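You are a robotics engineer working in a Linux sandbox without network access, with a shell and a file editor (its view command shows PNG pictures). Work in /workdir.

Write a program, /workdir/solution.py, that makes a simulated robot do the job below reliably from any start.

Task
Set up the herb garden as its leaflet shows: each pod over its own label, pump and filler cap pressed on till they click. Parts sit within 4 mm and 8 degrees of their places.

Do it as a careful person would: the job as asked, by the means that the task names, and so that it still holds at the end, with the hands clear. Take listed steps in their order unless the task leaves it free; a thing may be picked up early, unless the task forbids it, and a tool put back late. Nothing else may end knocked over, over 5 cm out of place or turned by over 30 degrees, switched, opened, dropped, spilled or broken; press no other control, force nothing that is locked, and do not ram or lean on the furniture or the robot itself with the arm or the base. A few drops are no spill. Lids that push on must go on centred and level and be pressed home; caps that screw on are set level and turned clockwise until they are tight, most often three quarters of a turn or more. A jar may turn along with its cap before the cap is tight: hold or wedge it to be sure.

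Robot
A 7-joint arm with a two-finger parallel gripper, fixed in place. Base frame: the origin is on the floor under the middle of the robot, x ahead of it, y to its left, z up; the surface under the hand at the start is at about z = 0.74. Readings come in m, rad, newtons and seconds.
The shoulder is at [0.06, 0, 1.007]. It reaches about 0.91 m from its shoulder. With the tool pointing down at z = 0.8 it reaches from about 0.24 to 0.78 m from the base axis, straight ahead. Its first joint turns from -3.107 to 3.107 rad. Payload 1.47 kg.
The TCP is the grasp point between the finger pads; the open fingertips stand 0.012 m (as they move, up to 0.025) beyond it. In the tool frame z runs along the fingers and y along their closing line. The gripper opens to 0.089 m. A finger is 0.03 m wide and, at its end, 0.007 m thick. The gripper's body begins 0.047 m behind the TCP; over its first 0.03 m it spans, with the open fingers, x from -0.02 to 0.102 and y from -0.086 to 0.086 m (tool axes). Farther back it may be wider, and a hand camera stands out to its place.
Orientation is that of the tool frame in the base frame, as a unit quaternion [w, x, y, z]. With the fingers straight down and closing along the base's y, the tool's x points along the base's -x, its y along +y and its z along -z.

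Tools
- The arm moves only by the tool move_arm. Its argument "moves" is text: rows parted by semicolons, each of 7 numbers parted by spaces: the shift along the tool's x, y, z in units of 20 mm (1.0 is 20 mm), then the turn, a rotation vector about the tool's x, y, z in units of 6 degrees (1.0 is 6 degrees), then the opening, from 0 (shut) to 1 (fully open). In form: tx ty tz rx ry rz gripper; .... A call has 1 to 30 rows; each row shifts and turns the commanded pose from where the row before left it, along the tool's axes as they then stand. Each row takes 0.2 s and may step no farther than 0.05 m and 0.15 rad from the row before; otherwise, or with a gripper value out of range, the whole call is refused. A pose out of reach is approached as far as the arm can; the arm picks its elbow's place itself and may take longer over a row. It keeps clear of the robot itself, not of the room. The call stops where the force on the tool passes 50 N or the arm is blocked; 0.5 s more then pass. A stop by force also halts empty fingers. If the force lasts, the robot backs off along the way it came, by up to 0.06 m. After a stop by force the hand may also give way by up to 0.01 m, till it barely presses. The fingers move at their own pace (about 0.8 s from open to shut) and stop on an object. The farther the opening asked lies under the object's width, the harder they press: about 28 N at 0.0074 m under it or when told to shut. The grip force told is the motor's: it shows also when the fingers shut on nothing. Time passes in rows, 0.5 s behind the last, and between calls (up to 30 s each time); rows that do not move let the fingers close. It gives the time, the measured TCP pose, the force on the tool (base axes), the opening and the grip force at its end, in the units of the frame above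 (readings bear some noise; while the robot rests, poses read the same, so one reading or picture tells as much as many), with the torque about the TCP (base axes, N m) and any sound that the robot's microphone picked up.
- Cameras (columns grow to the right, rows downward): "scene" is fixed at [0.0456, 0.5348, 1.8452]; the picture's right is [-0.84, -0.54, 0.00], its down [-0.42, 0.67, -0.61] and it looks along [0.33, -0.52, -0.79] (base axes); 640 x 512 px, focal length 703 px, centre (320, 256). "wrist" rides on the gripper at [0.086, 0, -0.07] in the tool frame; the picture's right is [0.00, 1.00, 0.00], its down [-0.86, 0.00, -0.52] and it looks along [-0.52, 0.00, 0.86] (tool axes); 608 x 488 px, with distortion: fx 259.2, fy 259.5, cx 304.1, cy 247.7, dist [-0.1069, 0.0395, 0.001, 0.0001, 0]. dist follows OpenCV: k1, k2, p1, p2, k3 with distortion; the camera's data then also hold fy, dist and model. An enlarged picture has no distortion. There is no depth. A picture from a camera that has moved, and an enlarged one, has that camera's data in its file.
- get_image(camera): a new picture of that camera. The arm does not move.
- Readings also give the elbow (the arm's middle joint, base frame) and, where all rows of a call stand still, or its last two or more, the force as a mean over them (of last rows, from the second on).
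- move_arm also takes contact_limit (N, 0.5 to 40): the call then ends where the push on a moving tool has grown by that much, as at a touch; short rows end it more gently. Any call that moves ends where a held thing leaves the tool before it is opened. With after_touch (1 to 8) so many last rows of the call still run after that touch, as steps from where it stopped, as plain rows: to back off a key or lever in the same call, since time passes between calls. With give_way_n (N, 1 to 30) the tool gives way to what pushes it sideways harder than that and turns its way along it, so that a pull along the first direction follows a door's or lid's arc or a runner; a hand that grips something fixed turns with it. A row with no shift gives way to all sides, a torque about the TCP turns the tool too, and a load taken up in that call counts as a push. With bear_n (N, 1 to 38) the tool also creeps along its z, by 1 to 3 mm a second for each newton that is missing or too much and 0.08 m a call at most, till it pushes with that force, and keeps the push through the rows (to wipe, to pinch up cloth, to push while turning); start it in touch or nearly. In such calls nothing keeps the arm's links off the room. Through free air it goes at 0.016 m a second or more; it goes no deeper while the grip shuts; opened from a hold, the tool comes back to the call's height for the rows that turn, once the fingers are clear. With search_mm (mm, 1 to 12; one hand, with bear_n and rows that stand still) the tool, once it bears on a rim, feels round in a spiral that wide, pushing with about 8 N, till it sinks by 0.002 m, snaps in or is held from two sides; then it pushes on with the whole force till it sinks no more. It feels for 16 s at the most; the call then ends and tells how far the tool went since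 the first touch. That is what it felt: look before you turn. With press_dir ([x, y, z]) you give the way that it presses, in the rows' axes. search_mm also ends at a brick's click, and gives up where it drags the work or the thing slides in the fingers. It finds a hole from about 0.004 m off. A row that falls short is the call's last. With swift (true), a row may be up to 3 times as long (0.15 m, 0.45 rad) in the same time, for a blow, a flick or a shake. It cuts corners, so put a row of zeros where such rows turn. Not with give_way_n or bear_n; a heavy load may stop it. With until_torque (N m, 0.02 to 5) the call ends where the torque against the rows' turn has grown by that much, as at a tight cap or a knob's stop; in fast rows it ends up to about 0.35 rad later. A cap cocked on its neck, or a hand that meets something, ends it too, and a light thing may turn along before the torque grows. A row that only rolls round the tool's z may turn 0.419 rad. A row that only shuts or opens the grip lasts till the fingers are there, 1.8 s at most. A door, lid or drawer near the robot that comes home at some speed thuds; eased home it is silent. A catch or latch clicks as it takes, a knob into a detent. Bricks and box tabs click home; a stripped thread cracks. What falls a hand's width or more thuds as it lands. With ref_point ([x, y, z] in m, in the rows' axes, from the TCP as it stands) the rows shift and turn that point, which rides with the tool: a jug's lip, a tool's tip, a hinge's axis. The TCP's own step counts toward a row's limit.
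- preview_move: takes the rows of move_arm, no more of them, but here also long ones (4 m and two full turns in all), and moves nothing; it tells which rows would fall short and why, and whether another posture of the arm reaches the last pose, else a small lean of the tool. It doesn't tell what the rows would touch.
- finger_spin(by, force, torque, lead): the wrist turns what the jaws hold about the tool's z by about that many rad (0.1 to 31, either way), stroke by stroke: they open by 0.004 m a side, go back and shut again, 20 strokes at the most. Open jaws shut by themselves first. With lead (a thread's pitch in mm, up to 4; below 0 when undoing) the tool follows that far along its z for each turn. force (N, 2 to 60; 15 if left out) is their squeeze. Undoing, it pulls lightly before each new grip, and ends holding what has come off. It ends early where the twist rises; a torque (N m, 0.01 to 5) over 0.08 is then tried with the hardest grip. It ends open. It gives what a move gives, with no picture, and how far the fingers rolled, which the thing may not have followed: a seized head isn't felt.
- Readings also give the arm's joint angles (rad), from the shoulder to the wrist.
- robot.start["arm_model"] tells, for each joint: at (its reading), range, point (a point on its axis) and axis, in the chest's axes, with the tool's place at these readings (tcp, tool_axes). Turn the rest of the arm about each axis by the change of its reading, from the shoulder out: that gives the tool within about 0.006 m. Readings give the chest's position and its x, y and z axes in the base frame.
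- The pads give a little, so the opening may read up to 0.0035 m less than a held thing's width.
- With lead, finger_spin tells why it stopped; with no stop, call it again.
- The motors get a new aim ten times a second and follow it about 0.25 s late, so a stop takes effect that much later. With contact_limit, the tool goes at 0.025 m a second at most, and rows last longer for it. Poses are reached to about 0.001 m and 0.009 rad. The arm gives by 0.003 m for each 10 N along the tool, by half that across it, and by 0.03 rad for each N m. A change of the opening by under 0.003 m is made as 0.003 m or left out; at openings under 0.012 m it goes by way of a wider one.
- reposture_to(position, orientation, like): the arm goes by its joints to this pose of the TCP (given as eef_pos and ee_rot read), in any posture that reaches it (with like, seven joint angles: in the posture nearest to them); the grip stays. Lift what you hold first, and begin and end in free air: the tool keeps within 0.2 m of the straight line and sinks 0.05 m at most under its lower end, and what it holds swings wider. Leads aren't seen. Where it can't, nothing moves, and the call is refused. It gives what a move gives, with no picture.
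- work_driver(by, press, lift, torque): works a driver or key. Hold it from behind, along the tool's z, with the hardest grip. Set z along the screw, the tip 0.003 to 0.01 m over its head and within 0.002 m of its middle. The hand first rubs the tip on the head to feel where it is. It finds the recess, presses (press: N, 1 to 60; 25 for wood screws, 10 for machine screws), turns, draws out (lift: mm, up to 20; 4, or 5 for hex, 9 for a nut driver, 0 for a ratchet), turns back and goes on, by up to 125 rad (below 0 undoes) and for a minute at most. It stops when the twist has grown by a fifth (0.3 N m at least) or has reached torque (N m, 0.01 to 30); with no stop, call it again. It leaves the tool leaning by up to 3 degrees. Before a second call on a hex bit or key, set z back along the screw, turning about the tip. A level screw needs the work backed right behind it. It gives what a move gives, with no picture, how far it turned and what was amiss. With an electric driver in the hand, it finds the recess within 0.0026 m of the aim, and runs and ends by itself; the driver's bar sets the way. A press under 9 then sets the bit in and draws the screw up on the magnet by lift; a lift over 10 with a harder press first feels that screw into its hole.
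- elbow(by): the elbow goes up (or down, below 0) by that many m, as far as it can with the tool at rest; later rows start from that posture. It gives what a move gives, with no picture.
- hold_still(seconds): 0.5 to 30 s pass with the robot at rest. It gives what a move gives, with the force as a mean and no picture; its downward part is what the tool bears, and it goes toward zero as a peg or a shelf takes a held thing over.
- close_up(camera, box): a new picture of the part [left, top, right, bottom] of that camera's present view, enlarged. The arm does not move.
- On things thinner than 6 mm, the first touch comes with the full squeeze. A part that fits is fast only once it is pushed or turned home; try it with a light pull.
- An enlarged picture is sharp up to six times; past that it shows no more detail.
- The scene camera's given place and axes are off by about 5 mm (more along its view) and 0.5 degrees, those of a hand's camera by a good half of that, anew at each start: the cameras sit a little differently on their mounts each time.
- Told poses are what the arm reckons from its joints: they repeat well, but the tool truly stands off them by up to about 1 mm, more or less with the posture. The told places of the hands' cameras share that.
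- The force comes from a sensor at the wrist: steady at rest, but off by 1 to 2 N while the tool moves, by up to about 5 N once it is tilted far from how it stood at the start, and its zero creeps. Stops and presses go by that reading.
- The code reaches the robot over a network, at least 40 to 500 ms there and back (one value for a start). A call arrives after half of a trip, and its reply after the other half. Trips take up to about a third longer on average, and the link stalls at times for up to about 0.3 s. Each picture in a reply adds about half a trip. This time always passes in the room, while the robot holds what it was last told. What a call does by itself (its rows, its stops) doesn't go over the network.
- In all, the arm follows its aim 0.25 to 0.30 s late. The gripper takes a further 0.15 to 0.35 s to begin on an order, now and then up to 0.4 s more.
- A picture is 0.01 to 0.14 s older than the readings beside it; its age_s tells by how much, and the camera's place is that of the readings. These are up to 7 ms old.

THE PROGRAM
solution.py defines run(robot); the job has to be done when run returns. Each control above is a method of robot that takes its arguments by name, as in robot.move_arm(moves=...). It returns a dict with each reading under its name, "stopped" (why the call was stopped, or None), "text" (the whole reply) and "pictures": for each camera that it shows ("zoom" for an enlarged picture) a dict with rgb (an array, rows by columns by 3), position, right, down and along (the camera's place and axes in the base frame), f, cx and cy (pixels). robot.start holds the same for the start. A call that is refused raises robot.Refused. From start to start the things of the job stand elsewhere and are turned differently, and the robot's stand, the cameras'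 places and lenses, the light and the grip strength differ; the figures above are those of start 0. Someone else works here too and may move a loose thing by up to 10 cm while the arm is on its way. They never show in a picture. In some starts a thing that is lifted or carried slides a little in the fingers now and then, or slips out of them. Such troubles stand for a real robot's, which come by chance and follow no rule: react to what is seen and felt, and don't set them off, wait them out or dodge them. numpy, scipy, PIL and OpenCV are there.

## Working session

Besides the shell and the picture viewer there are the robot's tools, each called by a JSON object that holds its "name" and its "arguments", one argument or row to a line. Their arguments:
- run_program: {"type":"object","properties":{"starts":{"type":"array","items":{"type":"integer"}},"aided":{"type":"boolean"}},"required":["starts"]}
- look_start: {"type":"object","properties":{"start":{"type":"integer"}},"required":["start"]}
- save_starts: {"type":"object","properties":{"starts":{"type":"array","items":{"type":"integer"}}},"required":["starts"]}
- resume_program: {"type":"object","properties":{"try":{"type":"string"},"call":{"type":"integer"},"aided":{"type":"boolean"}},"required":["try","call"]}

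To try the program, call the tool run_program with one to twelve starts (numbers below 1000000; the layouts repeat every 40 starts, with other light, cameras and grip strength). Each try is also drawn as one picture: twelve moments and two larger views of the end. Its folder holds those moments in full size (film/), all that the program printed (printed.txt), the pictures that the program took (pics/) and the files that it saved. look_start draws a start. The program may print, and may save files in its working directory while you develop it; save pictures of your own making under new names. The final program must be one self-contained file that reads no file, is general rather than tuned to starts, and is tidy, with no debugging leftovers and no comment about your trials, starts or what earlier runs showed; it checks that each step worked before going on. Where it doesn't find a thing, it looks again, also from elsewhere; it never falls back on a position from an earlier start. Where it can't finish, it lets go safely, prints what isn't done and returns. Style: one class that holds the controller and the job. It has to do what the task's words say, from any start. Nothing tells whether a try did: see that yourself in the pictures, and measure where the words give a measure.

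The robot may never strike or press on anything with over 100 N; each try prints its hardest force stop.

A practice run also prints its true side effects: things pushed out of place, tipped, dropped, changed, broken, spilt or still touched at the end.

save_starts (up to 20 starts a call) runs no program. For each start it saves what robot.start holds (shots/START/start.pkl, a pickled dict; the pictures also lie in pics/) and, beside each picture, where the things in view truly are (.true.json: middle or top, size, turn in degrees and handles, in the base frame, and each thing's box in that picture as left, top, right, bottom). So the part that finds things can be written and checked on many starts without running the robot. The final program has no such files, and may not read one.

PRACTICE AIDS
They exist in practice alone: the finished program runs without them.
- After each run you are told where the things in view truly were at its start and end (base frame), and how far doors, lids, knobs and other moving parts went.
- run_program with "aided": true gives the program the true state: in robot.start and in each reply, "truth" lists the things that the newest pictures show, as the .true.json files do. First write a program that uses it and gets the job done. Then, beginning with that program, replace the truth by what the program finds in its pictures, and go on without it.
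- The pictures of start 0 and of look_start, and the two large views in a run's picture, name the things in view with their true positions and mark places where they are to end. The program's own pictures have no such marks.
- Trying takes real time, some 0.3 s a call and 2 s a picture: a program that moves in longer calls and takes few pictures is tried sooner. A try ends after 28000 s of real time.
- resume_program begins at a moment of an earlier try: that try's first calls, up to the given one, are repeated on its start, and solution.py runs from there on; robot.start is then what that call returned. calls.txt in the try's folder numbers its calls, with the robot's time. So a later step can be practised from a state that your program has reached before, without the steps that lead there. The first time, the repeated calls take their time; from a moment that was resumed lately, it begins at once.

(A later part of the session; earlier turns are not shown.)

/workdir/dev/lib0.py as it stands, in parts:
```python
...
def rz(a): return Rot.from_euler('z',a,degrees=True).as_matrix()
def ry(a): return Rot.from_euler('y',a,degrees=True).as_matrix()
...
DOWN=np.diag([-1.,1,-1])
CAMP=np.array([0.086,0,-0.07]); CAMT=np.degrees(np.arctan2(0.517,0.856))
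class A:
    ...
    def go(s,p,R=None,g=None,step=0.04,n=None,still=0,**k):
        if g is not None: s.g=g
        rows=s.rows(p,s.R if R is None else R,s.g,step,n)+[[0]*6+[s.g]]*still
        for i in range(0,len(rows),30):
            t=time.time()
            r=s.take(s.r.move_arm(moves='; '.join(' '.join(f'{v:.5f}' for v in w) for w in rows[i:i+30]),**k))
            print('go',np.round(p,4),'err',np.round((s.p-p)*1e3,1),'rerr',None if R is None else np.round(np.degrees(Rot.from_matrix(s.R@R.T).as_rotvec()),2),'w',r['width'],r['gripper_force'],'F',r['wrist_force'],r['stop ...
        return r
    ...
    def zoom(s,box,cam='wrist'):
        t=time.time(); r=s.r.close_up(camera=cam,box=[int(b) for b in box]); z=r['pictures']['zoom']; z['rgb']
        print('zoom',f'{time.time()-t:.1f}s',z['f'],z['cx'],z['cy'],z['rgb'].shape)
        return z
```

View /tmp/m.png

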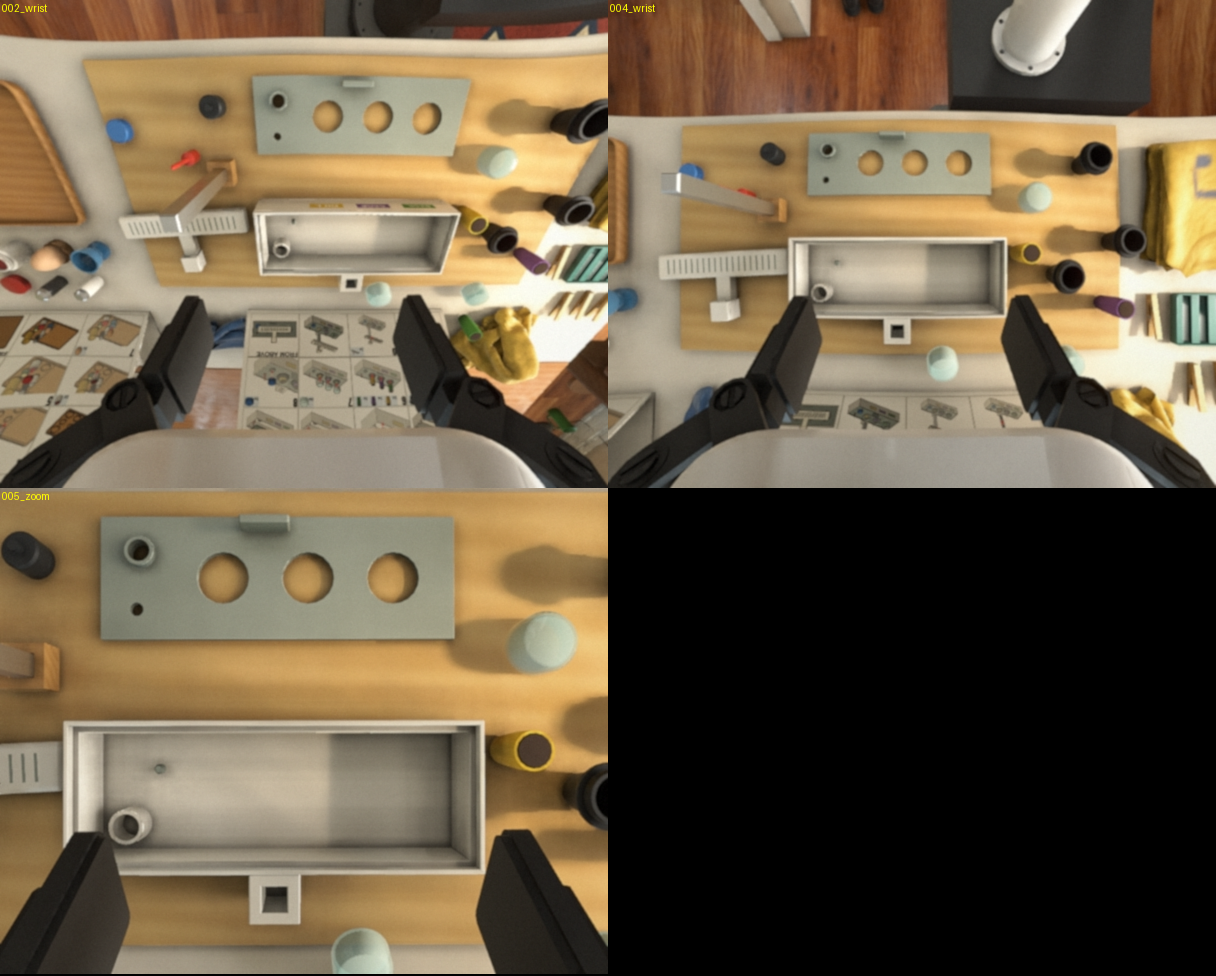

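```bash
cd /workdir; cat >> dev/lib0.py <<'EOF'
    def px(s,P):
        c=s.p+s.R@CAMP; Rc=s.R@np.array([[0,1,0],[-0.856,0,-0.517],[-0.517,0,0.856]]).T
        v=Rc.T@(np.array(P)-c); x,y=v[:2]/v[2]; r2=x*x+y*y; k=1-0.1069*r2+0.0395*r2*r2
        return 304.1+259.2*x*k,247.7+259.5*y*k,v[2]
    def snap(s,P,half,name=''):
        u,v,d=s.px(P); h=max(41,259*half/d); w=h*608/488
        z=s.zoom([max(0,u-w),max(0,v-h),min(608,u+w),min(488,v+h)])
        s.shots.append(dict(z,name=name,tp=s.p.copy(),tR=s.R.copy(),w=s.last.get('width')))
        return z
    def save(s): pickle.dump(s.shots,open('shots.pkl','wb'))
EOF
cat dev/lib0.py > solution.py; cat >> solution.py <<'EOF'
def run(robot):
    a=A(robot)
    P=dict(pump=[0.268,-0.42,0.766],flo=[0.334,-0.463,0.787],cap=[0.294,-0.564,0.756],post=[0.358,-0.42,0.77],postt=[0.358,-0.42,0.93],lamp=[0.476,-0.5,0.762],hub=[0.515,-0.5,0.762],
      cup=[0.485,-0.345,0.765],peg=[0.44,-0.32,0.755],sock=[0.53,-0.22,0.80],tank=[0.475,-0.22,0.79],deck=[0.283,-0.22,0.755],neck=[0.283,-0.335,0.755],tab=[0.24,-0.22,0.76],
      basket=[0.407,0.129,0.773],sage=[0.507,0.112,0.775],dome=[0.339,-0.006,0.764],corner=[0.405,-0.08,0.80])
    H=dict(pump=.03,flo=.05,cap=.03,post=.04,postt=.03,lamp=.11,hub=.04,cup=.035,peg=.03,sock=.04,tank=.14,deck=.13,neck=.05,tab=.035,basket=.045,sage=.04,dome=.04,corner=.04)
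    def at(p,R,names):
        a.go(p,R,still=2)
        for n in names.split(): a.snap(P[n],H[n],n)
    at([0.36,-0.44,1.02],rz(0)@DOWN,'pump flo cap post postt lamp hub cup peg neck')
    at([0.40,-0.36,1.0],rz(-70)@DOWN,'pump flo cap post postt lamp hub cup peg neck')
    at([0.42,-0.22,1.0],rz(0)@DOWN,'tank deck sock cup peg tab neck corner')
    at([0.40,-0.22,1.0],rz(-90)@DOWN,'tank deck sock cup peg tab neck')
    at([0.40,-0.15,1.0],rz(-160)@DOWN,'tank deck sock cup peg tab neck')
    at([0.40,-0.15,1.0],rz(-80)@DOWN,'')
    at([0.42,-0.15,1.0],rz(30)@DOWN,'tank deck sock corner dome')
    at([0.40,0.0,0.92],rz(40)@DOWN,'basket sage dome')
    at([0.38,-0.04,0.87],rz(40)@rz(40)@ry(-25)@DOWN,'basket sage')
    at([0.38,0.03,0.92],rz(0)@DOWN,'basket sage dome')
    a.save()
EOF
```

```text
(no output)
```

{"name": "run_program", "arguments": {
  "starts": [0]
}}

```text
start 0: the program ran to its end; ended at 33 s after 65 calls; force stops 0; side effects: none; picture: runs/005_start0/film.png
truly, at the start (base frame, m): level float middle [0.334, -0.463, 0.787], turned -95.0 degrees; planter deck middle [0.283, -0.22, 0.761], turned -90.0 degrees; grow basket middle [0.282, 0.079, 0.773], turned 87.0 degrees; basil pod middle [0.688, 0.063, 0.767], turned -116.0 degrees; sprouting dome middle [0.339, -0.006, 0.764], turned 19.0 degrees; grow basket middle [0.407, 0.129, 0.773], turned -1.0 degrees; sage pod middle [0.507, 0.112, 0.775], turned 5.0 degrees; sprouting dome middle [0.599, -0.152, 0.761], turned -101.0 degrees; grow basket middle [0.46, 0.032, 0.773], turned 168.0 degrees; dill pod middle [0.425, -0.032, 0.775], turned 153.0 degrees; sprouting dome middle [0.603, 0.051, 0.761], turned 62.0 degrees; lamp post middle [0.358, -0.42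, 0.843], turned -90.0 degrees; grow lamp middle [0.476, -0.5, 0.762], turned -87.0 degrees; water pump middle [0.268, -0.42, 0.766], turned -90.0 degrees; filler cap middle [0.294, -0.564, 0.756], turned 55.0 degrees; garden kit board middle [0.398, -0.22, 0.756], turned -90.0 degrees
truly, at the end (base frame, m): level float middle [0.334, -0.463, 0.787], turned -95.0 degrees; planter deck middle [0.283, -0.22, 0.761], turned -90.0 degrees; grow basket middle [0.282, 0.079, 0.773], turned 87.0 degrees; basil pod middle [0.688, 0.063, 0.767], turned -116.0 degrees; sprouting dome middle [0.339, -0.006, 0.764], turned 19.0 degrees; grow basket middle [0.407, 0.129, 0.773], turned -1.0 degrees; sage pod middle [0.507, 0.112, 0.775], turned 5.0 degrees; sprouting dome middle [0.599, -0.152, 0.761], turned -101.0 degrees; grow basket middle [0.46, 0.032, 0.773], turned 168.0 degrees; dill pod middle [0.425, -0.032, 0.775], turned 153.0 degrees; sprouting dome middle [0.603, 0.051, 0.761], turned 62.0 degrees; lamp post middle [0.358, -0.42, 0.843], turned -90.0 degrees; grow lamp middle [0.476, -0.5, 0.762], turned -87.0 degrees; water pump middle [0.268, -0.42, 0.766], turned -90.0 degrees; filler cap middle [0.294, -0.564, 0.756], turned 55.0 degrees; clothespin middle [0.533, 0.21, 0.749], turned 2.0 degrees
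6, 608, 3)
go [ 0.42 -0.22  1.  ] err [-0.3  0.2  0.6] rerr [ 0.11  0.11 -0.23] w 0.0888 0.1 F [0.0, -0.3, 0.1] None None t 11.7 1.7s
zoom 0.6s 517.7 306.4 287.3 (486, 608, 3)
zoom 0.5s 426.2 306.7 442.2 (486, 608, 3)
zoom 0.6s 1514.3 307.5 117.5 (486, 608, 3)
zoom 0.4s 1465.7 858.1 365.4 (486, 608, 3)
zoom 0.6s 1467.2 766.8 575.5 (486, 608, 3)
zoom 0.5s 1406.6 316.4 1459.9 (486, 608, 3)
zoom 0.5s 1090.5 827.2 1131.7 (486, 608, 3)
zoom 0.6s 1400.0 -431.2 667.8 (486, 608, 3)
go [ 0.4  -0.22  1.  ] err [ 0.6  0.  -1.3] rerr [0.08 0.41 0.16] w 0.0888 0.0 F [-0.1, -0.1, 0.0] None None t 16.1 2.1s
zoom 0.6s 457.9 173.5 365.4 (486, 608, 3)
zoom 0.5s 546.8 519.4 409.5 (486, 608, 3)
zoom 0.5s 1417.8 -380.1 585.8 (486, 608, 3)
zoom 0.5s 1491.4 -45.4 147.3 (486, 608, 3)
zoom 0.6s 1518.8 131.7 253.5 (486, 608, 3)
zoom 0.5s 1401.1 1035.1 645.4 (486, 608, 3)
zoom 0.5s 1489.0 775.2 206.2 (486, 608, 3)
go [ 0.4  -0.15  1.  ] err [  0.6 -68.6  -0.9] rerr [ 0.18  0.4  68.22] w 0.0888 0.1 F [-0.1, -0.4, -0.3] None None t 17.9 0.6s
zoom 0.8s 456.3 174.1 367.7 (486, 608, 3)
zoom 0.5s 549.4 519.4 402.5 (486, 608, 3)
zoom 0.4s 1402.2 -375.9 599.0 (486, 608, 3)
zoom 0.5s 1489.0 -62.7 153.3 (486, 608, 3)
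zoom 0.5s 1520.4 119.6 259.4 (486, 608, 3)
zoom 0.5s 1404.4 1030.3 617.8 (486, 608, 3)
zoom 0.5s 1491.4 758.1 194.2 (486, 608, 3)
go [ 0.4  -0.15  1.  ] err [-0.4  0.5  0. ] rerr [ 0.1  -0.24 -0.02] w 0.0888 0.1 F [0.1, -0.1, -0.1] None None t 20.2 0.9s
go [ 0.42 -0.15  1.  ] err [ 0.3 -0.4  0.4] rerr [0.11 0.03 0.02] w 0.0888 0.1 F [-0.1, -0.2, -0.2] None None t 24.0 2.5s
zoom 0.8s 468.5 456.9 348.8 (486, 608, 3)
zoom 0.5s 409.8 291.7 425.3 (486, 608, 3)
zoom 0.5s 1451.4 861.1 317.9 (486, 608, 3)
zoom 0.6s 1490.2 -56.1 496.0 (486, 608, 3)
zoom 0.5s 1396.7 -452.2 633.4 (486, 608, 3)
go [0.4  0.   0.92] err [-0.7  0.3 -0.1] rerr [-0.07 -0.15 -0.01] w 0.0888 0.1 F [0.2, 0.3, -0.1] None None t 26.7 1.3s
zoom 0.6s 1431.5 -187.8 47.1 (486, 608, 3)
zoom 0.6s 1484.0 224.9 -213.9 (486, 608, 3)
zoom 0.6s 1195.2 105.2 744.6 (486, 608, 3)
go [ 0.38 -0.04  0.87] err [ 0.1 -0.5  0.3] rerr [-0.09 -0.1   0.01] w 0.0888 0.0 F [-0.2, -0.4, -0.3] None None t 29.3 1.5s
zoom 0.7s 1515.6 292.5 -19.2 (486, 608, 3)
zoom 0.5s 1471.8 796.3 -23.0 (486, 608, 3)
go [0.38 0.03 0.92] err [-0.2  0.1 -0.5] rerr [0.11 0.   0.34] w 0.0888 0.0 F [0.0, 0.0, -0.2] None None t 32.8 2.1s
zoom 0.5s 1248.8 -207.3 323.0 (486, 608, 3)
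zoom 0.5s 1473.3 -106.3 -121.3 (486, 608, 3)
zoom 0.5s 1231.4 518.7 699.4 (486, 608, 3)
```

```bash
cd /workdir; cat > dev/sm.py <<'EOF'
import sys,pickle,numpy as np
from PIL import Image, ImageDraw
S=pickle.load(open(sys.argv[1]+'/shots.pkl','rb')); cols=int(sys.argv[2]); sc=float(sys.argv[3]); names=sys.argv[4:]
sel=[(i,s) for n in names for i,s in enumerate(S) if s['name']==n or str(i)==n] if names else list(enumerate(S))
w,h=int(608*sc),int(488*sc)
M=Image.new('RGB',(w*cols,h*((len(sel)+cols-1)//cols)))
for k,(i,s) in enumerate(sel):
    im=Image.fromarray(s['rgb']).resize((w,h),Image.LANCZOS); ImageDraw.Draw(im).text((2,2),f"{i} {s['name']}",fill=(255,0,255)); M.paste(im,((k%cols)*w,(k//cols)*h))
M.save('/tmp/m.png')
EOF
python3 dev/sm.py runs/005_start0 4 0.7 pump flo cap post postt hub lamp 7 17
```

```text
(no output)
```

View /tmp/m.png

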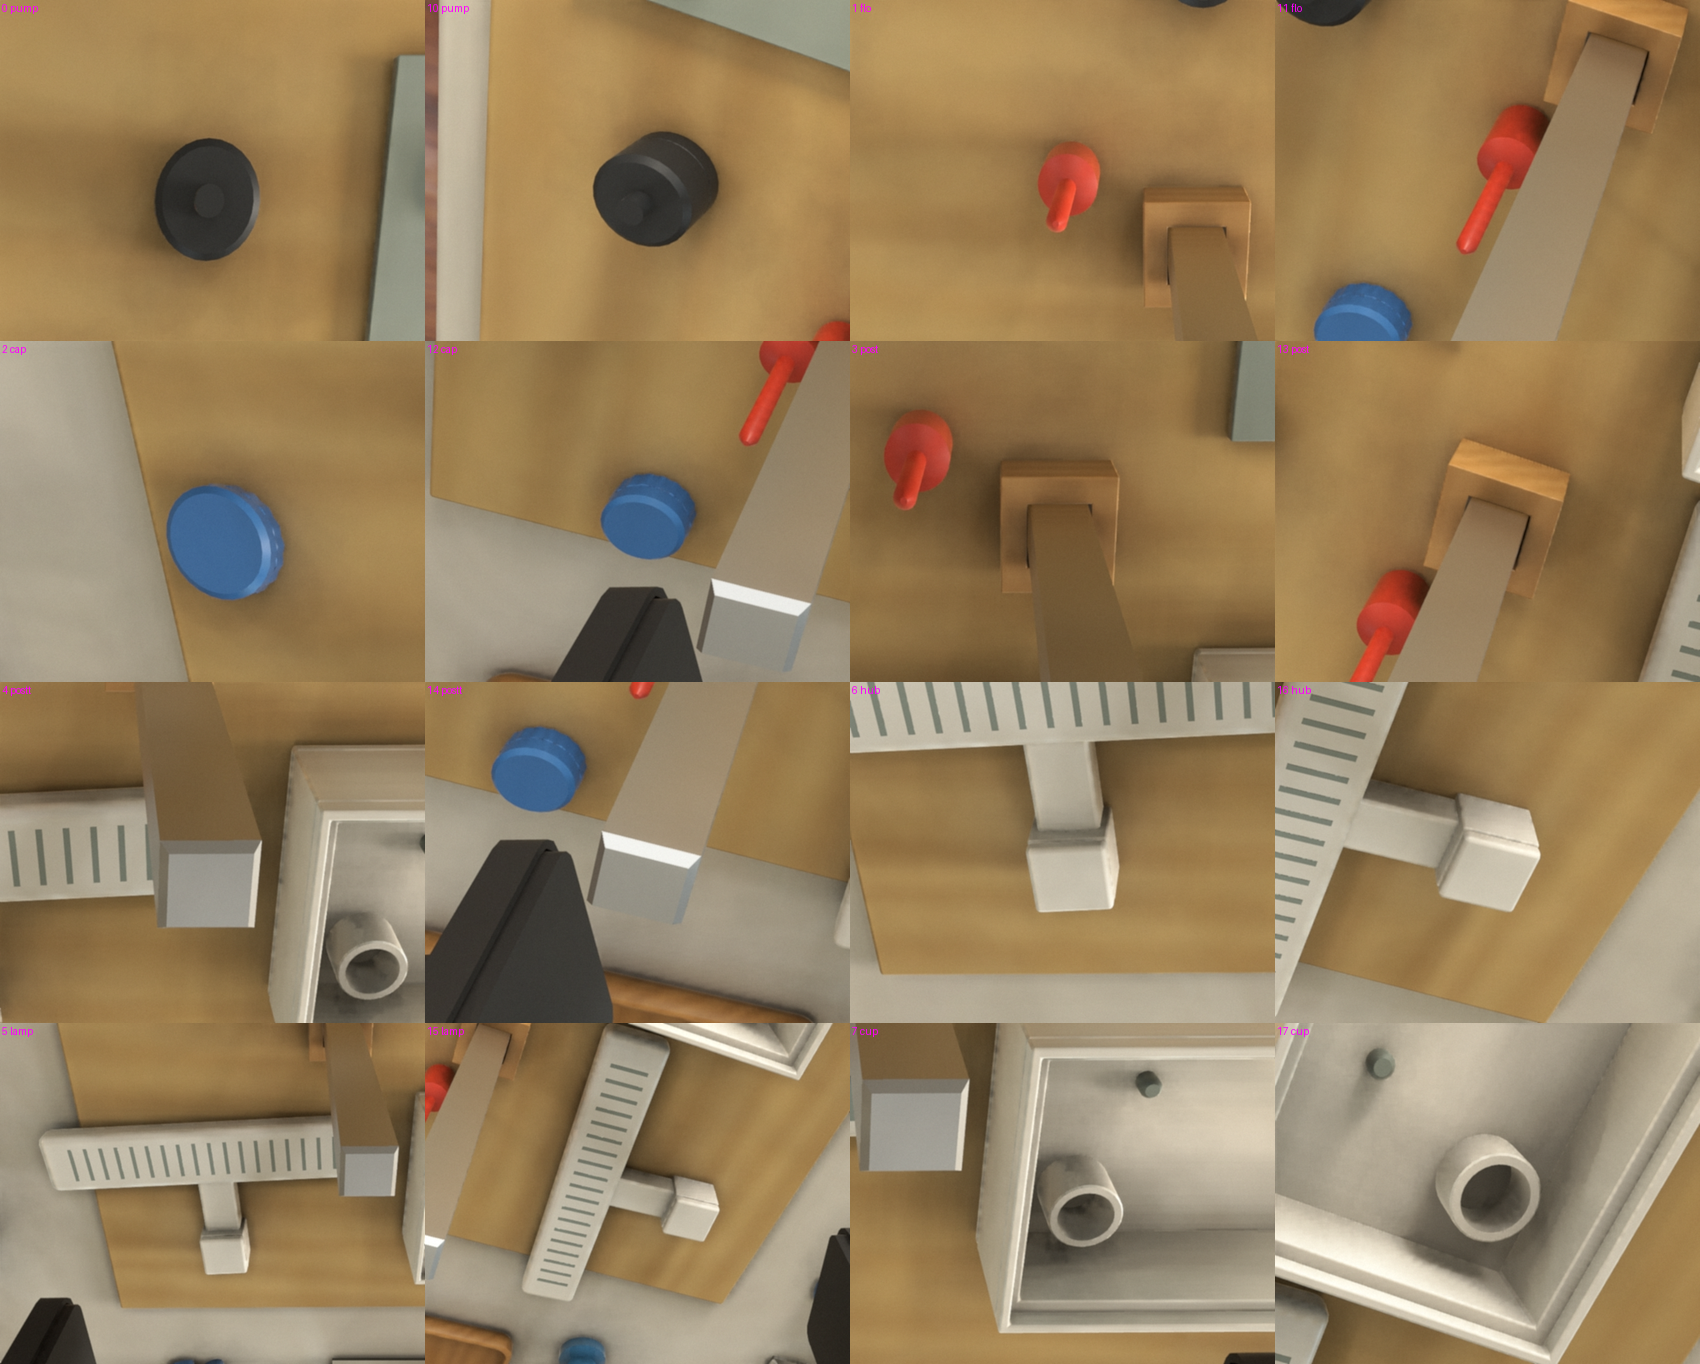

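```bash
cd /workdir; python3 dev/sm.py runs/005_start0 4 0.7 20 21 22 30 25 26 33 27 basket sage dome
```

```text
(no output)
```

View /tmp/m.png

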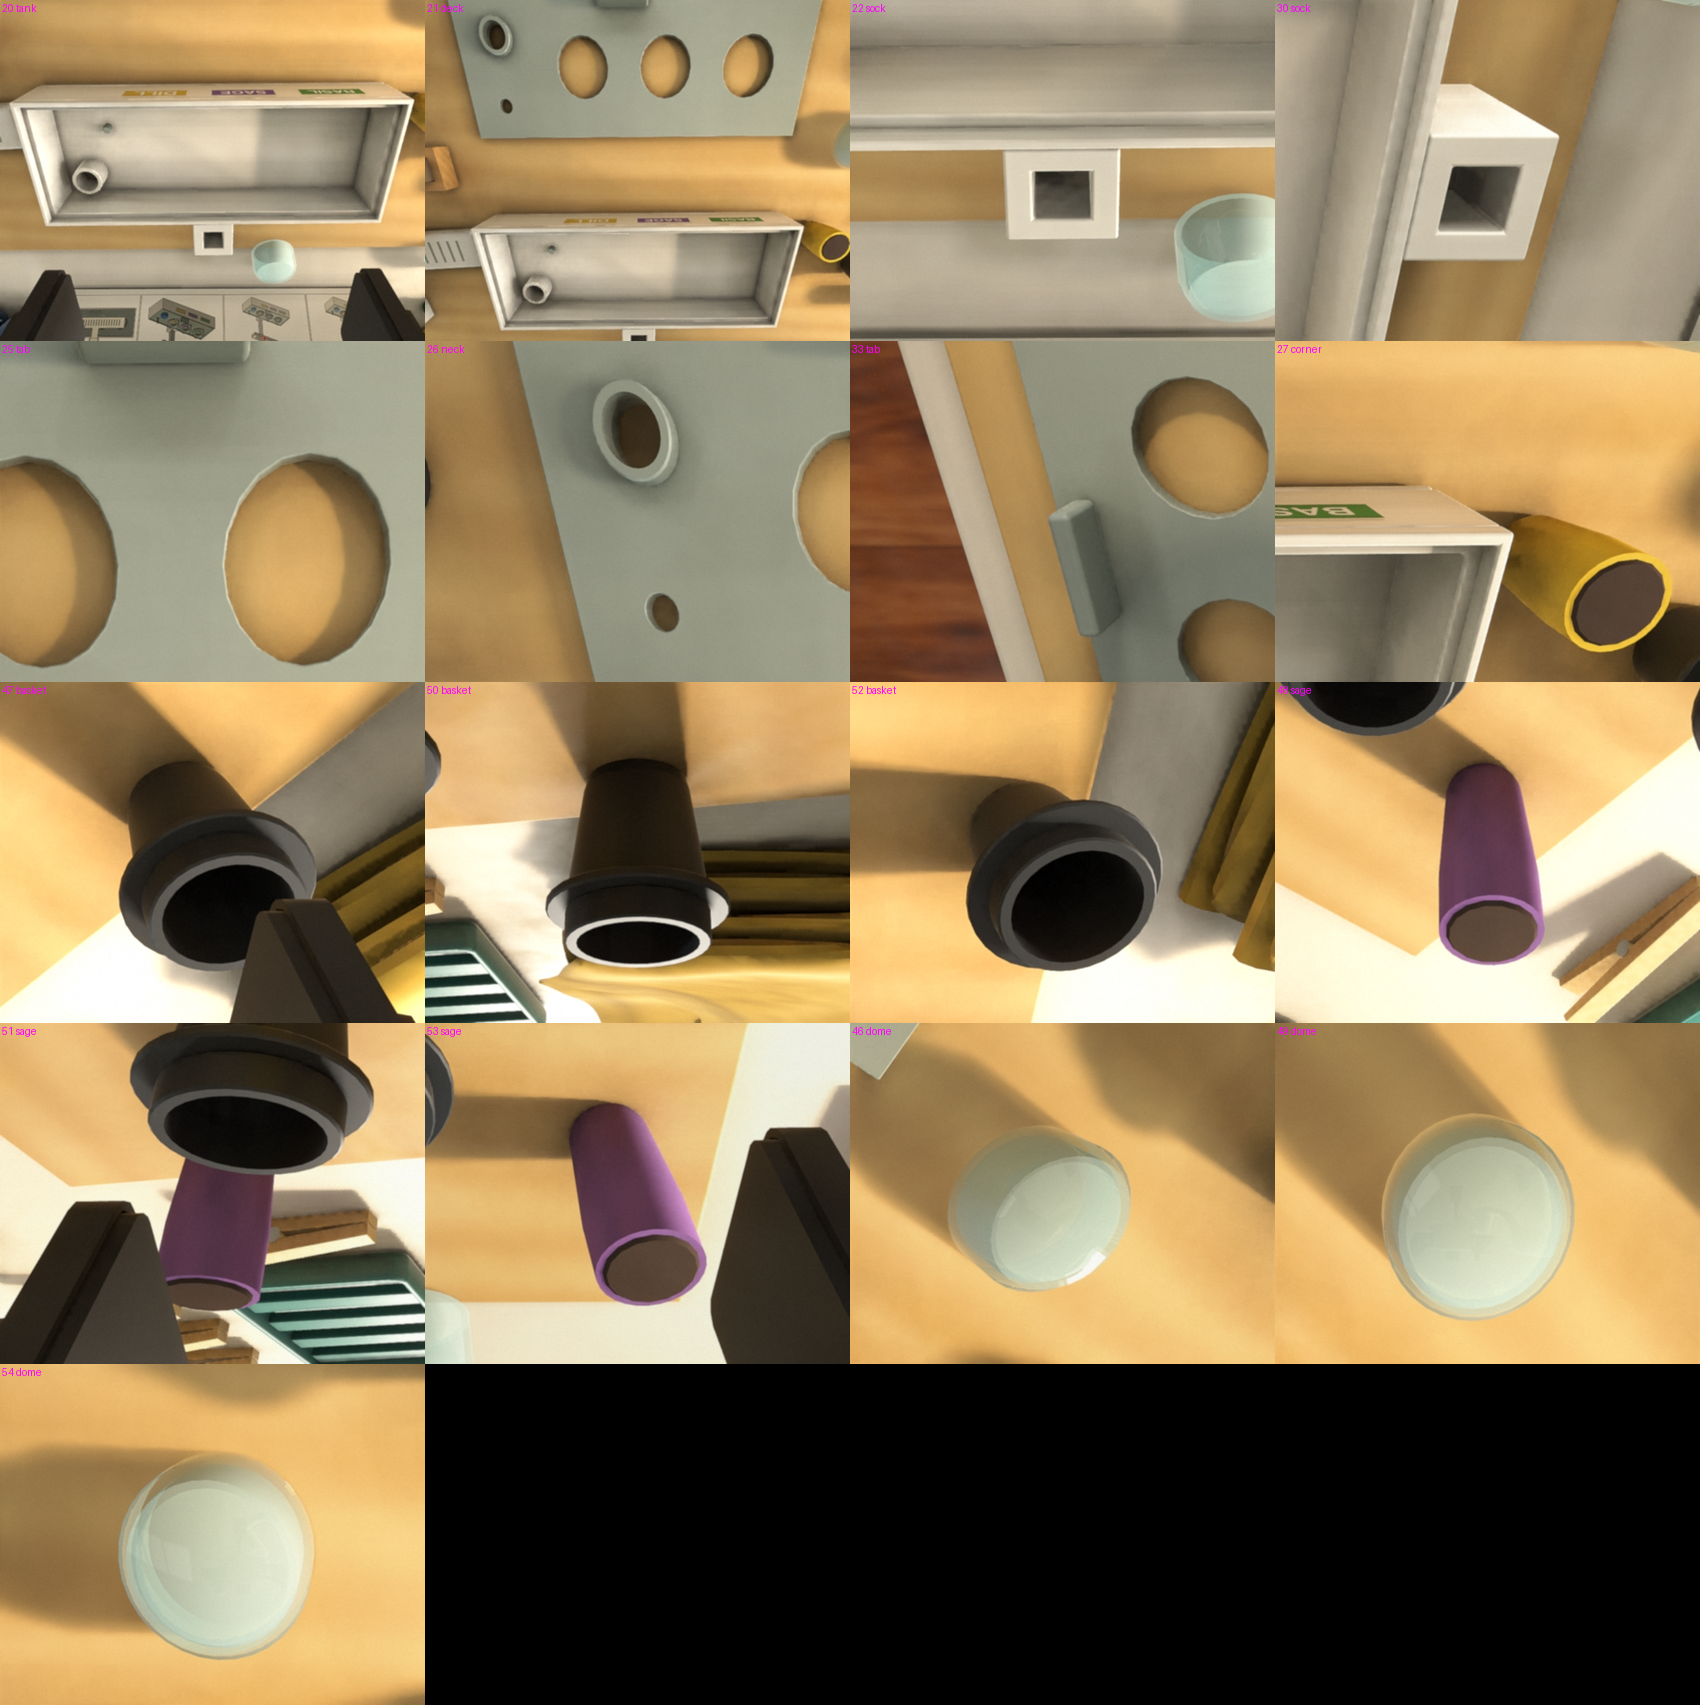

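```bash
cd /workdir; cat > dev/meas.py <<'EOF'
"""offline measuring tools"""
import pickle, numpy as np, cv2
from scipy.spatial.transform import Rotation as Rot
from scipy.optimize import least_squares
from scipy.ndimage import map_coordinates
from PIL import Image, ImageDraw
def rv(w): return Rot.from_rotvec(w).as_matrix()
def load(d):
    S=pickle.load(open(d+'/shots.pkl','rb'))
    for s in S:
        s['R']=np.array([s['right'],s['down'],s['along']]).T; u,_,vt=np.linalg.svd(s['R']); s['R']=u@vt
        s['im']=cv2.GaussianBlur(s['rgb'].astype(np.float32),(0,0),0.8)
    return S
def cam(s,c): return s['position']+s['R']@c[:3], s['R']@rv(c[3:])
def proj(s,c,P):
    p,R=cam(s,c); v=(np.asarray(P)-p)@R
    return v[...,:2]/v[...,2:]*s['f']+[s['cx']-.5,s['cy']-.5]
def back(s,c,uv,z):
    p,R=cam(s,c); d=R@np.array([(uv[0]+.5-s['cx'])/s['f'],(uv[1]+.5-s['cy'])/s['f'],1]); return p+d*(z-p[2])/d[2]
def seg(a,b,n=12):
    a,b=np.array(a,float),np.array(b,float); t=(np.arange(n)+.5)/n*.9+.05
    return np.c_[a+(b-a)*t[:,None],np.tile((b-a)/np.linalg.norm(b-a),(n,1))]
def rect(x0,x1,y0,y1,z,n=12):
    c=[(x0,y0,z),(x1,y0,z),(x1,y1,z),(x0,y1,z)]
    return np.vstack([seg(c[i],c[(i+1)%4],n) for i in range(4)])
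def ring(x,y,z,r,n=36):
    t=np.arange(n)*2*np.pi/n
    return np.c_[x+r*np.cos(t),y+r*np.sin(t),z+0*t,-np.sin(t),np.cos(t),0*t]
def place(E,x,y,z,yaw):
    R=rv([0,0,yaw]); return np.c_[E[:,:3]@R.T+[x,y,z],E[:,3:]@R.T]
def search(s,c,E,rng,mn=2.5):
    uv=proj(s,c,E[:,:3]); t=proj(s,c,E[:,:3]+1e-4*E[:,3:])-uv; t/=np.linalg.norm(t,axis=1)[:,None]; n=np.c_[-t[:,1],t[:,0]]
    k=np.arange(-rng-1,rng+1.01,.5); q=uv[:,None]+k[None,:,None]*n[:,None]
    v=sum(np.stack([map_coordinates(s['im'][...,ch],[q[...,1]+j*t[:,1:],q[...,0]+j*t[:,:1]],order=1,mode='nearest') for ch in range(3)],-1) for j in (-3,-1.5,0,1.5,3))/5
    g=np.linalg.norm(v[:,2:]-v[:,:-2],axis=-1); k=k[1:-1]
    pk=(g[:,1:-1]>g[:,:-2])&(g[:,1:-1]>=g[:,2:]); sc=np.where(pk,g[:,1:-1]**.7*np.exp(-(k[1:-1]/rng)**2),0); i=sc.argmax(1)+1; r=np.arange(len(i))
    a,b,d=g[r,i-1],g[r,i],g[r,i+1]; off=k[i]+.25*(a-d)/np.minimum(a-2*b+d,-1e-6)
    h,w=s['im'].shape[:2]
    ok=(sc.max(1)>0)&(b>mn)&(uv[:,0]>3)&(uv[:,0]<w-3)&(uv[:,1]>3)&(uv[:,1]<h-3)
    return uv+off[:,None]*n,n,ok
def fit(views,model,x0,c,rngs=(12,8,5,3,3),cal=False,prior=None,sig=1.):
    names=list(x0); x=np.r_[[x0[k] for k in names],c if cal else []]
    def un(x): return dict(zip(names,x)),(x[-6:] if cal else c)
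    for rg in rngs:
        P,cc=un(x); M=[search(s,cc,model(P,s,cam(s,cc)[0]),rg) for s in views]
        vis=[~np.isnan(model(P,s,cam(s,cc)[0])[:,0]) for s in views]
        def res(x):
            P,cc=un(x); o=[np.nan_to_num(((proj(s,cc,model(P,s,cam(s,cc)[0])[:,:3])-m[0])*m[1]).sum(1))[m[2]&v] for s,m,v in zip(views,M,vis)]
            if cal: o.append(cc/np.r_[[.003]*3,[.005]*3])
            o.append(np.array([(P[k]-x0[k])/(prior or {}).get(k,.02) for k in names]))
            return np.concatenate(o)
        r=least_squares(res,x,loss='cauchy',f_scale=max(sig,rg/4),x_scale=1e-3); x=r.x
    P,cc=un(x); print('med res px',np.median(abs(r.fun)).round(2),len(r.fun),{k:round(v*1e3,2) for k,v in P.items()}, np.round(cc*1e3,2) if cal else '')
    return P,cc
def show(views,model,P,c,cols=3,sc=1.,out='/tmp/m.png'):
    w,h=int(608*sc),int(488*sc); M=Image.new('RGB',(w*min(cols,len(views)),h*((len(views)+cols-1)//cols)))
    for k,s in enumerate(views):
        im=Image.fromarray(s['rgb']).resize((int(s['rgb'].shape[1]*sc),int(s['rgb'].shape[0]*sc)),Image.LANCZOS); d=ImageDraw.Draw(im)
        for u,v in (proj(s,c,model(P,s,cam(s,c)[0])[:,:3])+.5)*sc:
            if np.isfinite(u): d.rectangle([u-.5,v-.5,u+.5,v+.5],fill=(255,0,255))
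        M.paste(im,((k%cols)*w,(k//cols)*h))
    M.save(out)
def ortho(s,c,x0,x1,y0,y1,z,res):
    ys=np.arange(y0,y1,res); xs=np.arange(x0,x1,res); X,Y=np.meshgrid(xs,ys,indexing='ij')
    uv=proj(s,c,np.stack([X,Y,0*X+z],-1)).astype(np.float32); return cv2.remap(s['rgb'],uv[...,0],uv[...,1],cv2.INTER_CUBIC)
EOF
cat > /tmp/a.py <<'EOF'
import sys; sys.path.insert(0,'dev')
from meas import *
S=load('runs/005_start0'); c=np.zeros(6)
V=[s for s in S if s['name'] in('tank','deck')]
def model(P,s,C):
    T=np.vstack([rect(-P['hw'],P['hw'],-P['hl'],P['hl'],0,25),rect(P['hw']+.002,P['sx1'],-P['sh'],P['sh'],P['sz'],5)[[*range(15)]]])
    D=np.vstack([rect(-P['dw'],P['dw'],-P['dl'],P['dl'],0,20)]+[ring(P['hx'],P[k],0,P['hr']) for k in('h1','h2','h3')])
    return np.vstack([place(T,P['x'],P['y'],P['z'],P['a']),place(D,P['dx'],P['dy'],P['dz'],P['da'])])
x0=dict(x=.4575,y=-.22,z=.808,a=0,hw=.055,hl=.15,sx1=.09,sh=.018,sz=0,dx=.283,dy=-.22,dz=.752,da=0,dw=.0505,dl=.1455,hx=0,h1=-.045,h2=.025,h3=.095,hr=.021)
P,c=fit(V,model,x0,c,cal=True,rngs=(8,6,4,3,2))
show(V[:6],model,P,c)
EOF
python3 /tmp/a.py
```

```text
med res px 0.29 1447 {'x': np.float64(460.38), 'y': np.float64(-219.27), 'z': np.float64(790.02), 'a': np.float64(-1.14), 'hw': np.float64(57.3), 'hl': np.float64(156.0), 'sx1': np.float64(85.37), 'sh': np.float64(17.33), 'sz': np.float64(15.52), 'dx': np.float64(285.49), 'dy': np.float64(-218.6), 'dz': np.float64(752.27), 'da': np.float64(-0.62), 'dw': np.float64(49.48), 'dl': np.float64(143.06), 'hx': np.float64(-0.0), 'h1': np.float64(-44.1), 'h2': np.float64(24.64), 'h3': np.float64(93.33), 'hr': np.float64(20.51)} [ 0.13 -4.17 -0.12  2.39  1.08  6.99]
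```

View /tmp/m.png

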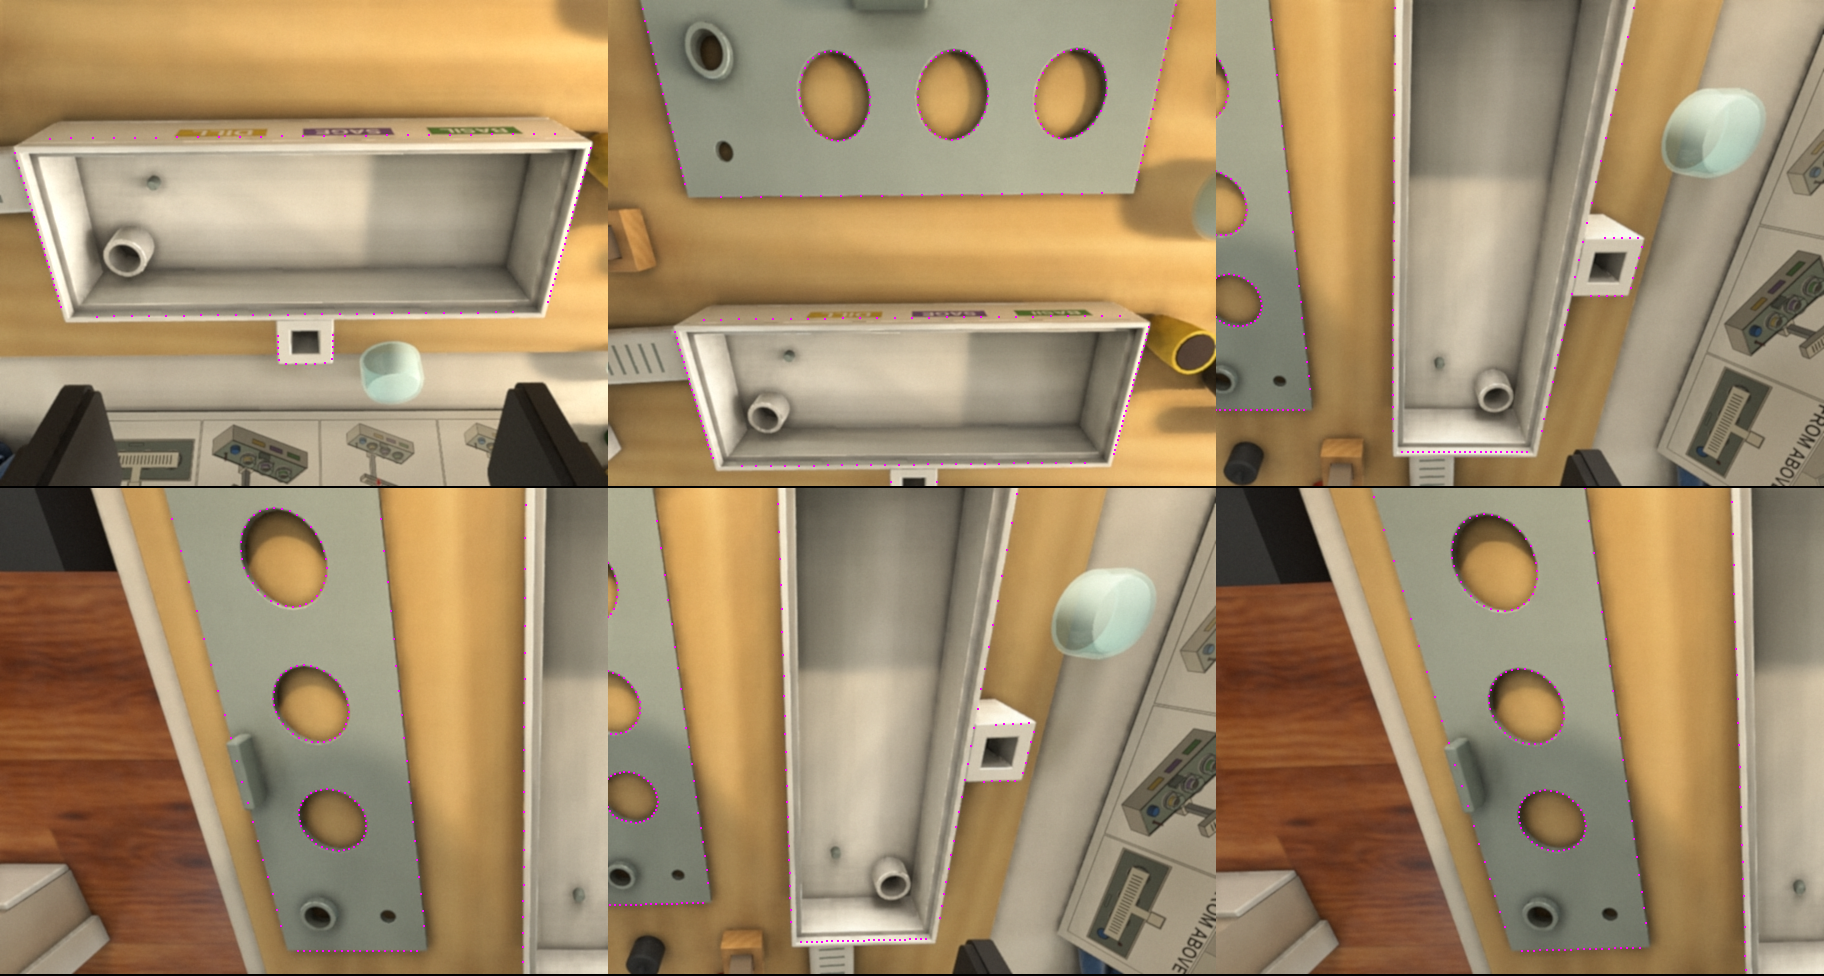

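```bash
cd /workdir; python3 - <<'EOF'
import re
s=open('dev/meas.py').read()
s=s.replace("def seg(a,b,n=12):","def seg(a,b,n=12,pol=0):").replace("np.tile((b-a)/np.linalg.norm(b-a),(n,1))]","np.tile((b-a)/np.linalg.norm(b-a),(n,1)),0*t+pol]")
s=s.replace("def rect(x0,x1,y0,y1,z,n=12):","def rect(x0,x1,y0,y1,z,n=12,pol=0):").replace("c[(i+1)%4],n)","c[(i+1)%4],n,pol)")
s=s.replace("def ring(x,y,z,r,n=36):","def ring(x,y,z,r,n=36,pol=0):").replace("np.cos(t),0*t]","np.cos(t),0*t,0*t+pol]")
s=s.replace("E[:,3:]@R.T]","E[:,3:6]@R.T,E[:,6]]").replace("1e-4*E[:,3:])","1e-4*E[:,3:6])")
s=s.replace("g=np.linalg.norm(v[:,2:]-v[:,:-2],axis=-1);","dv=v[:,2:]-v[:,:-2]; g=np.linalg.norm(dv,axis=-1)*(dv[...,2]*E[:,6:7]<=0);")
s=s.replace("{k:round(v*1e3,2) for k,v in P.items()}","' '.join(f'{k}={v*1e3:.2f}' for k,v in P.items())")
s=s.replace("    uv=proj(s,c,E[:,:3]); t=","    E=np.nan_to_num(E,nan=1.); uv=proj(s,c,E[:,:3]); t=")
open('dev/meas.py','w').write(s)
EOF
cat > /tmp/a.py <<'EOF'
import sys; sys.path.insert(0,'dev')
from meas import *
S=load('runs/005_start0'); c=np.array([0,-.003,0,.002,0,.007])
V=[s for s in S if s['name'] in('tank','deck')]
def model(P,s,C):
    T=np.vstack([rect(-P['hw'],P['hw'],-P['hl'],P['hl'],0,25,1),rect(-P['iw'],P['iw'],-P['il'],P['il'],0,25,-1),rect(P['hw']+.002,P['sx1'],-P['sh'],P['sh'],P['sz'],5,1)[[*range(15)]],rect(P['sx']-P['si'],P['sx']+P['si'],-P['si'],P['si'],P['sz'],5,-1)])
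    D=np.vstack([rect(-P['dw'],P['dw'],-P['dl'],P['dl'],0,20)]+[ring(P['hx'],P[k],0,P['hr']) for k in('h1','h2','h3')])
    return np.vstack([place(T,P['x'],P['y'],P['z'],P['a']),place(D,P['dx'],P['dy'],P['dz'],P['da'])])
x0=dict(x=.4575,y=-.22,z=.808,a=0,hw=.055,hl=.15,iw=.0515,il=.1465,sx1=.09,sh=.0175,sz=-.005,sx=.0725,si=.01,dx=.283,dy=-.22,dz=.752,da=0,dw=.0505,dl=.1455,hx=0,h1=-.045,h2=.025,h3=.095,hr=.021)
P,c=fit(V,model,x0,c,cal=True,rngs=(8,6,4,3,2),prior=dict(z=1e-5,hl=1e-5,hw=1e-5,dl=1e-5,dw=1e-5))
P,c=fit(V,model,P,c,cal=True,rngs=(3,2,2))
show([V[0],V[2]],model,P,c,sc=1.4)
EOF
python3 /tmp/a.py
```

```text
med res px 0.23 2059 x=458.48 y=-219.00 z=808.00 a=-0.58 hw=55.00 hl=150.00 iw=51.48 il=146.71 sx1=89.47 sh=18.16 sz=0.98 sx=72.08 si=9.08 dx=283.61 dy=-219.01 dz=754.45 da=-0.22 dw=50.49 dl=145.50 hx=0.11 h1=-44.96 h2=24.97 h3=94.76 hr=20.84 [ 0.95 -0.93 -6.75  3.34 -0.61  5.48]
med res px 0.18 2057 x=458.19 y=-218.83 z=801.71 a=-0.21 hw=54.72 hl=149.30 iw=51.23 il=146.02 sx1=89.01 sh=18.06 sz=1.06 sx=71.69 si=9.04 dx=284.62 dy=-218.85 dz=749.49 da=0.09 dw=49.89 dl=144.17 hx=-0.00 h1=-44.46 h2=24.87 h3=94.08 hr=20.67 [ 0.88 -4.83 -0.11  2.4  -0.29  5.28]
```

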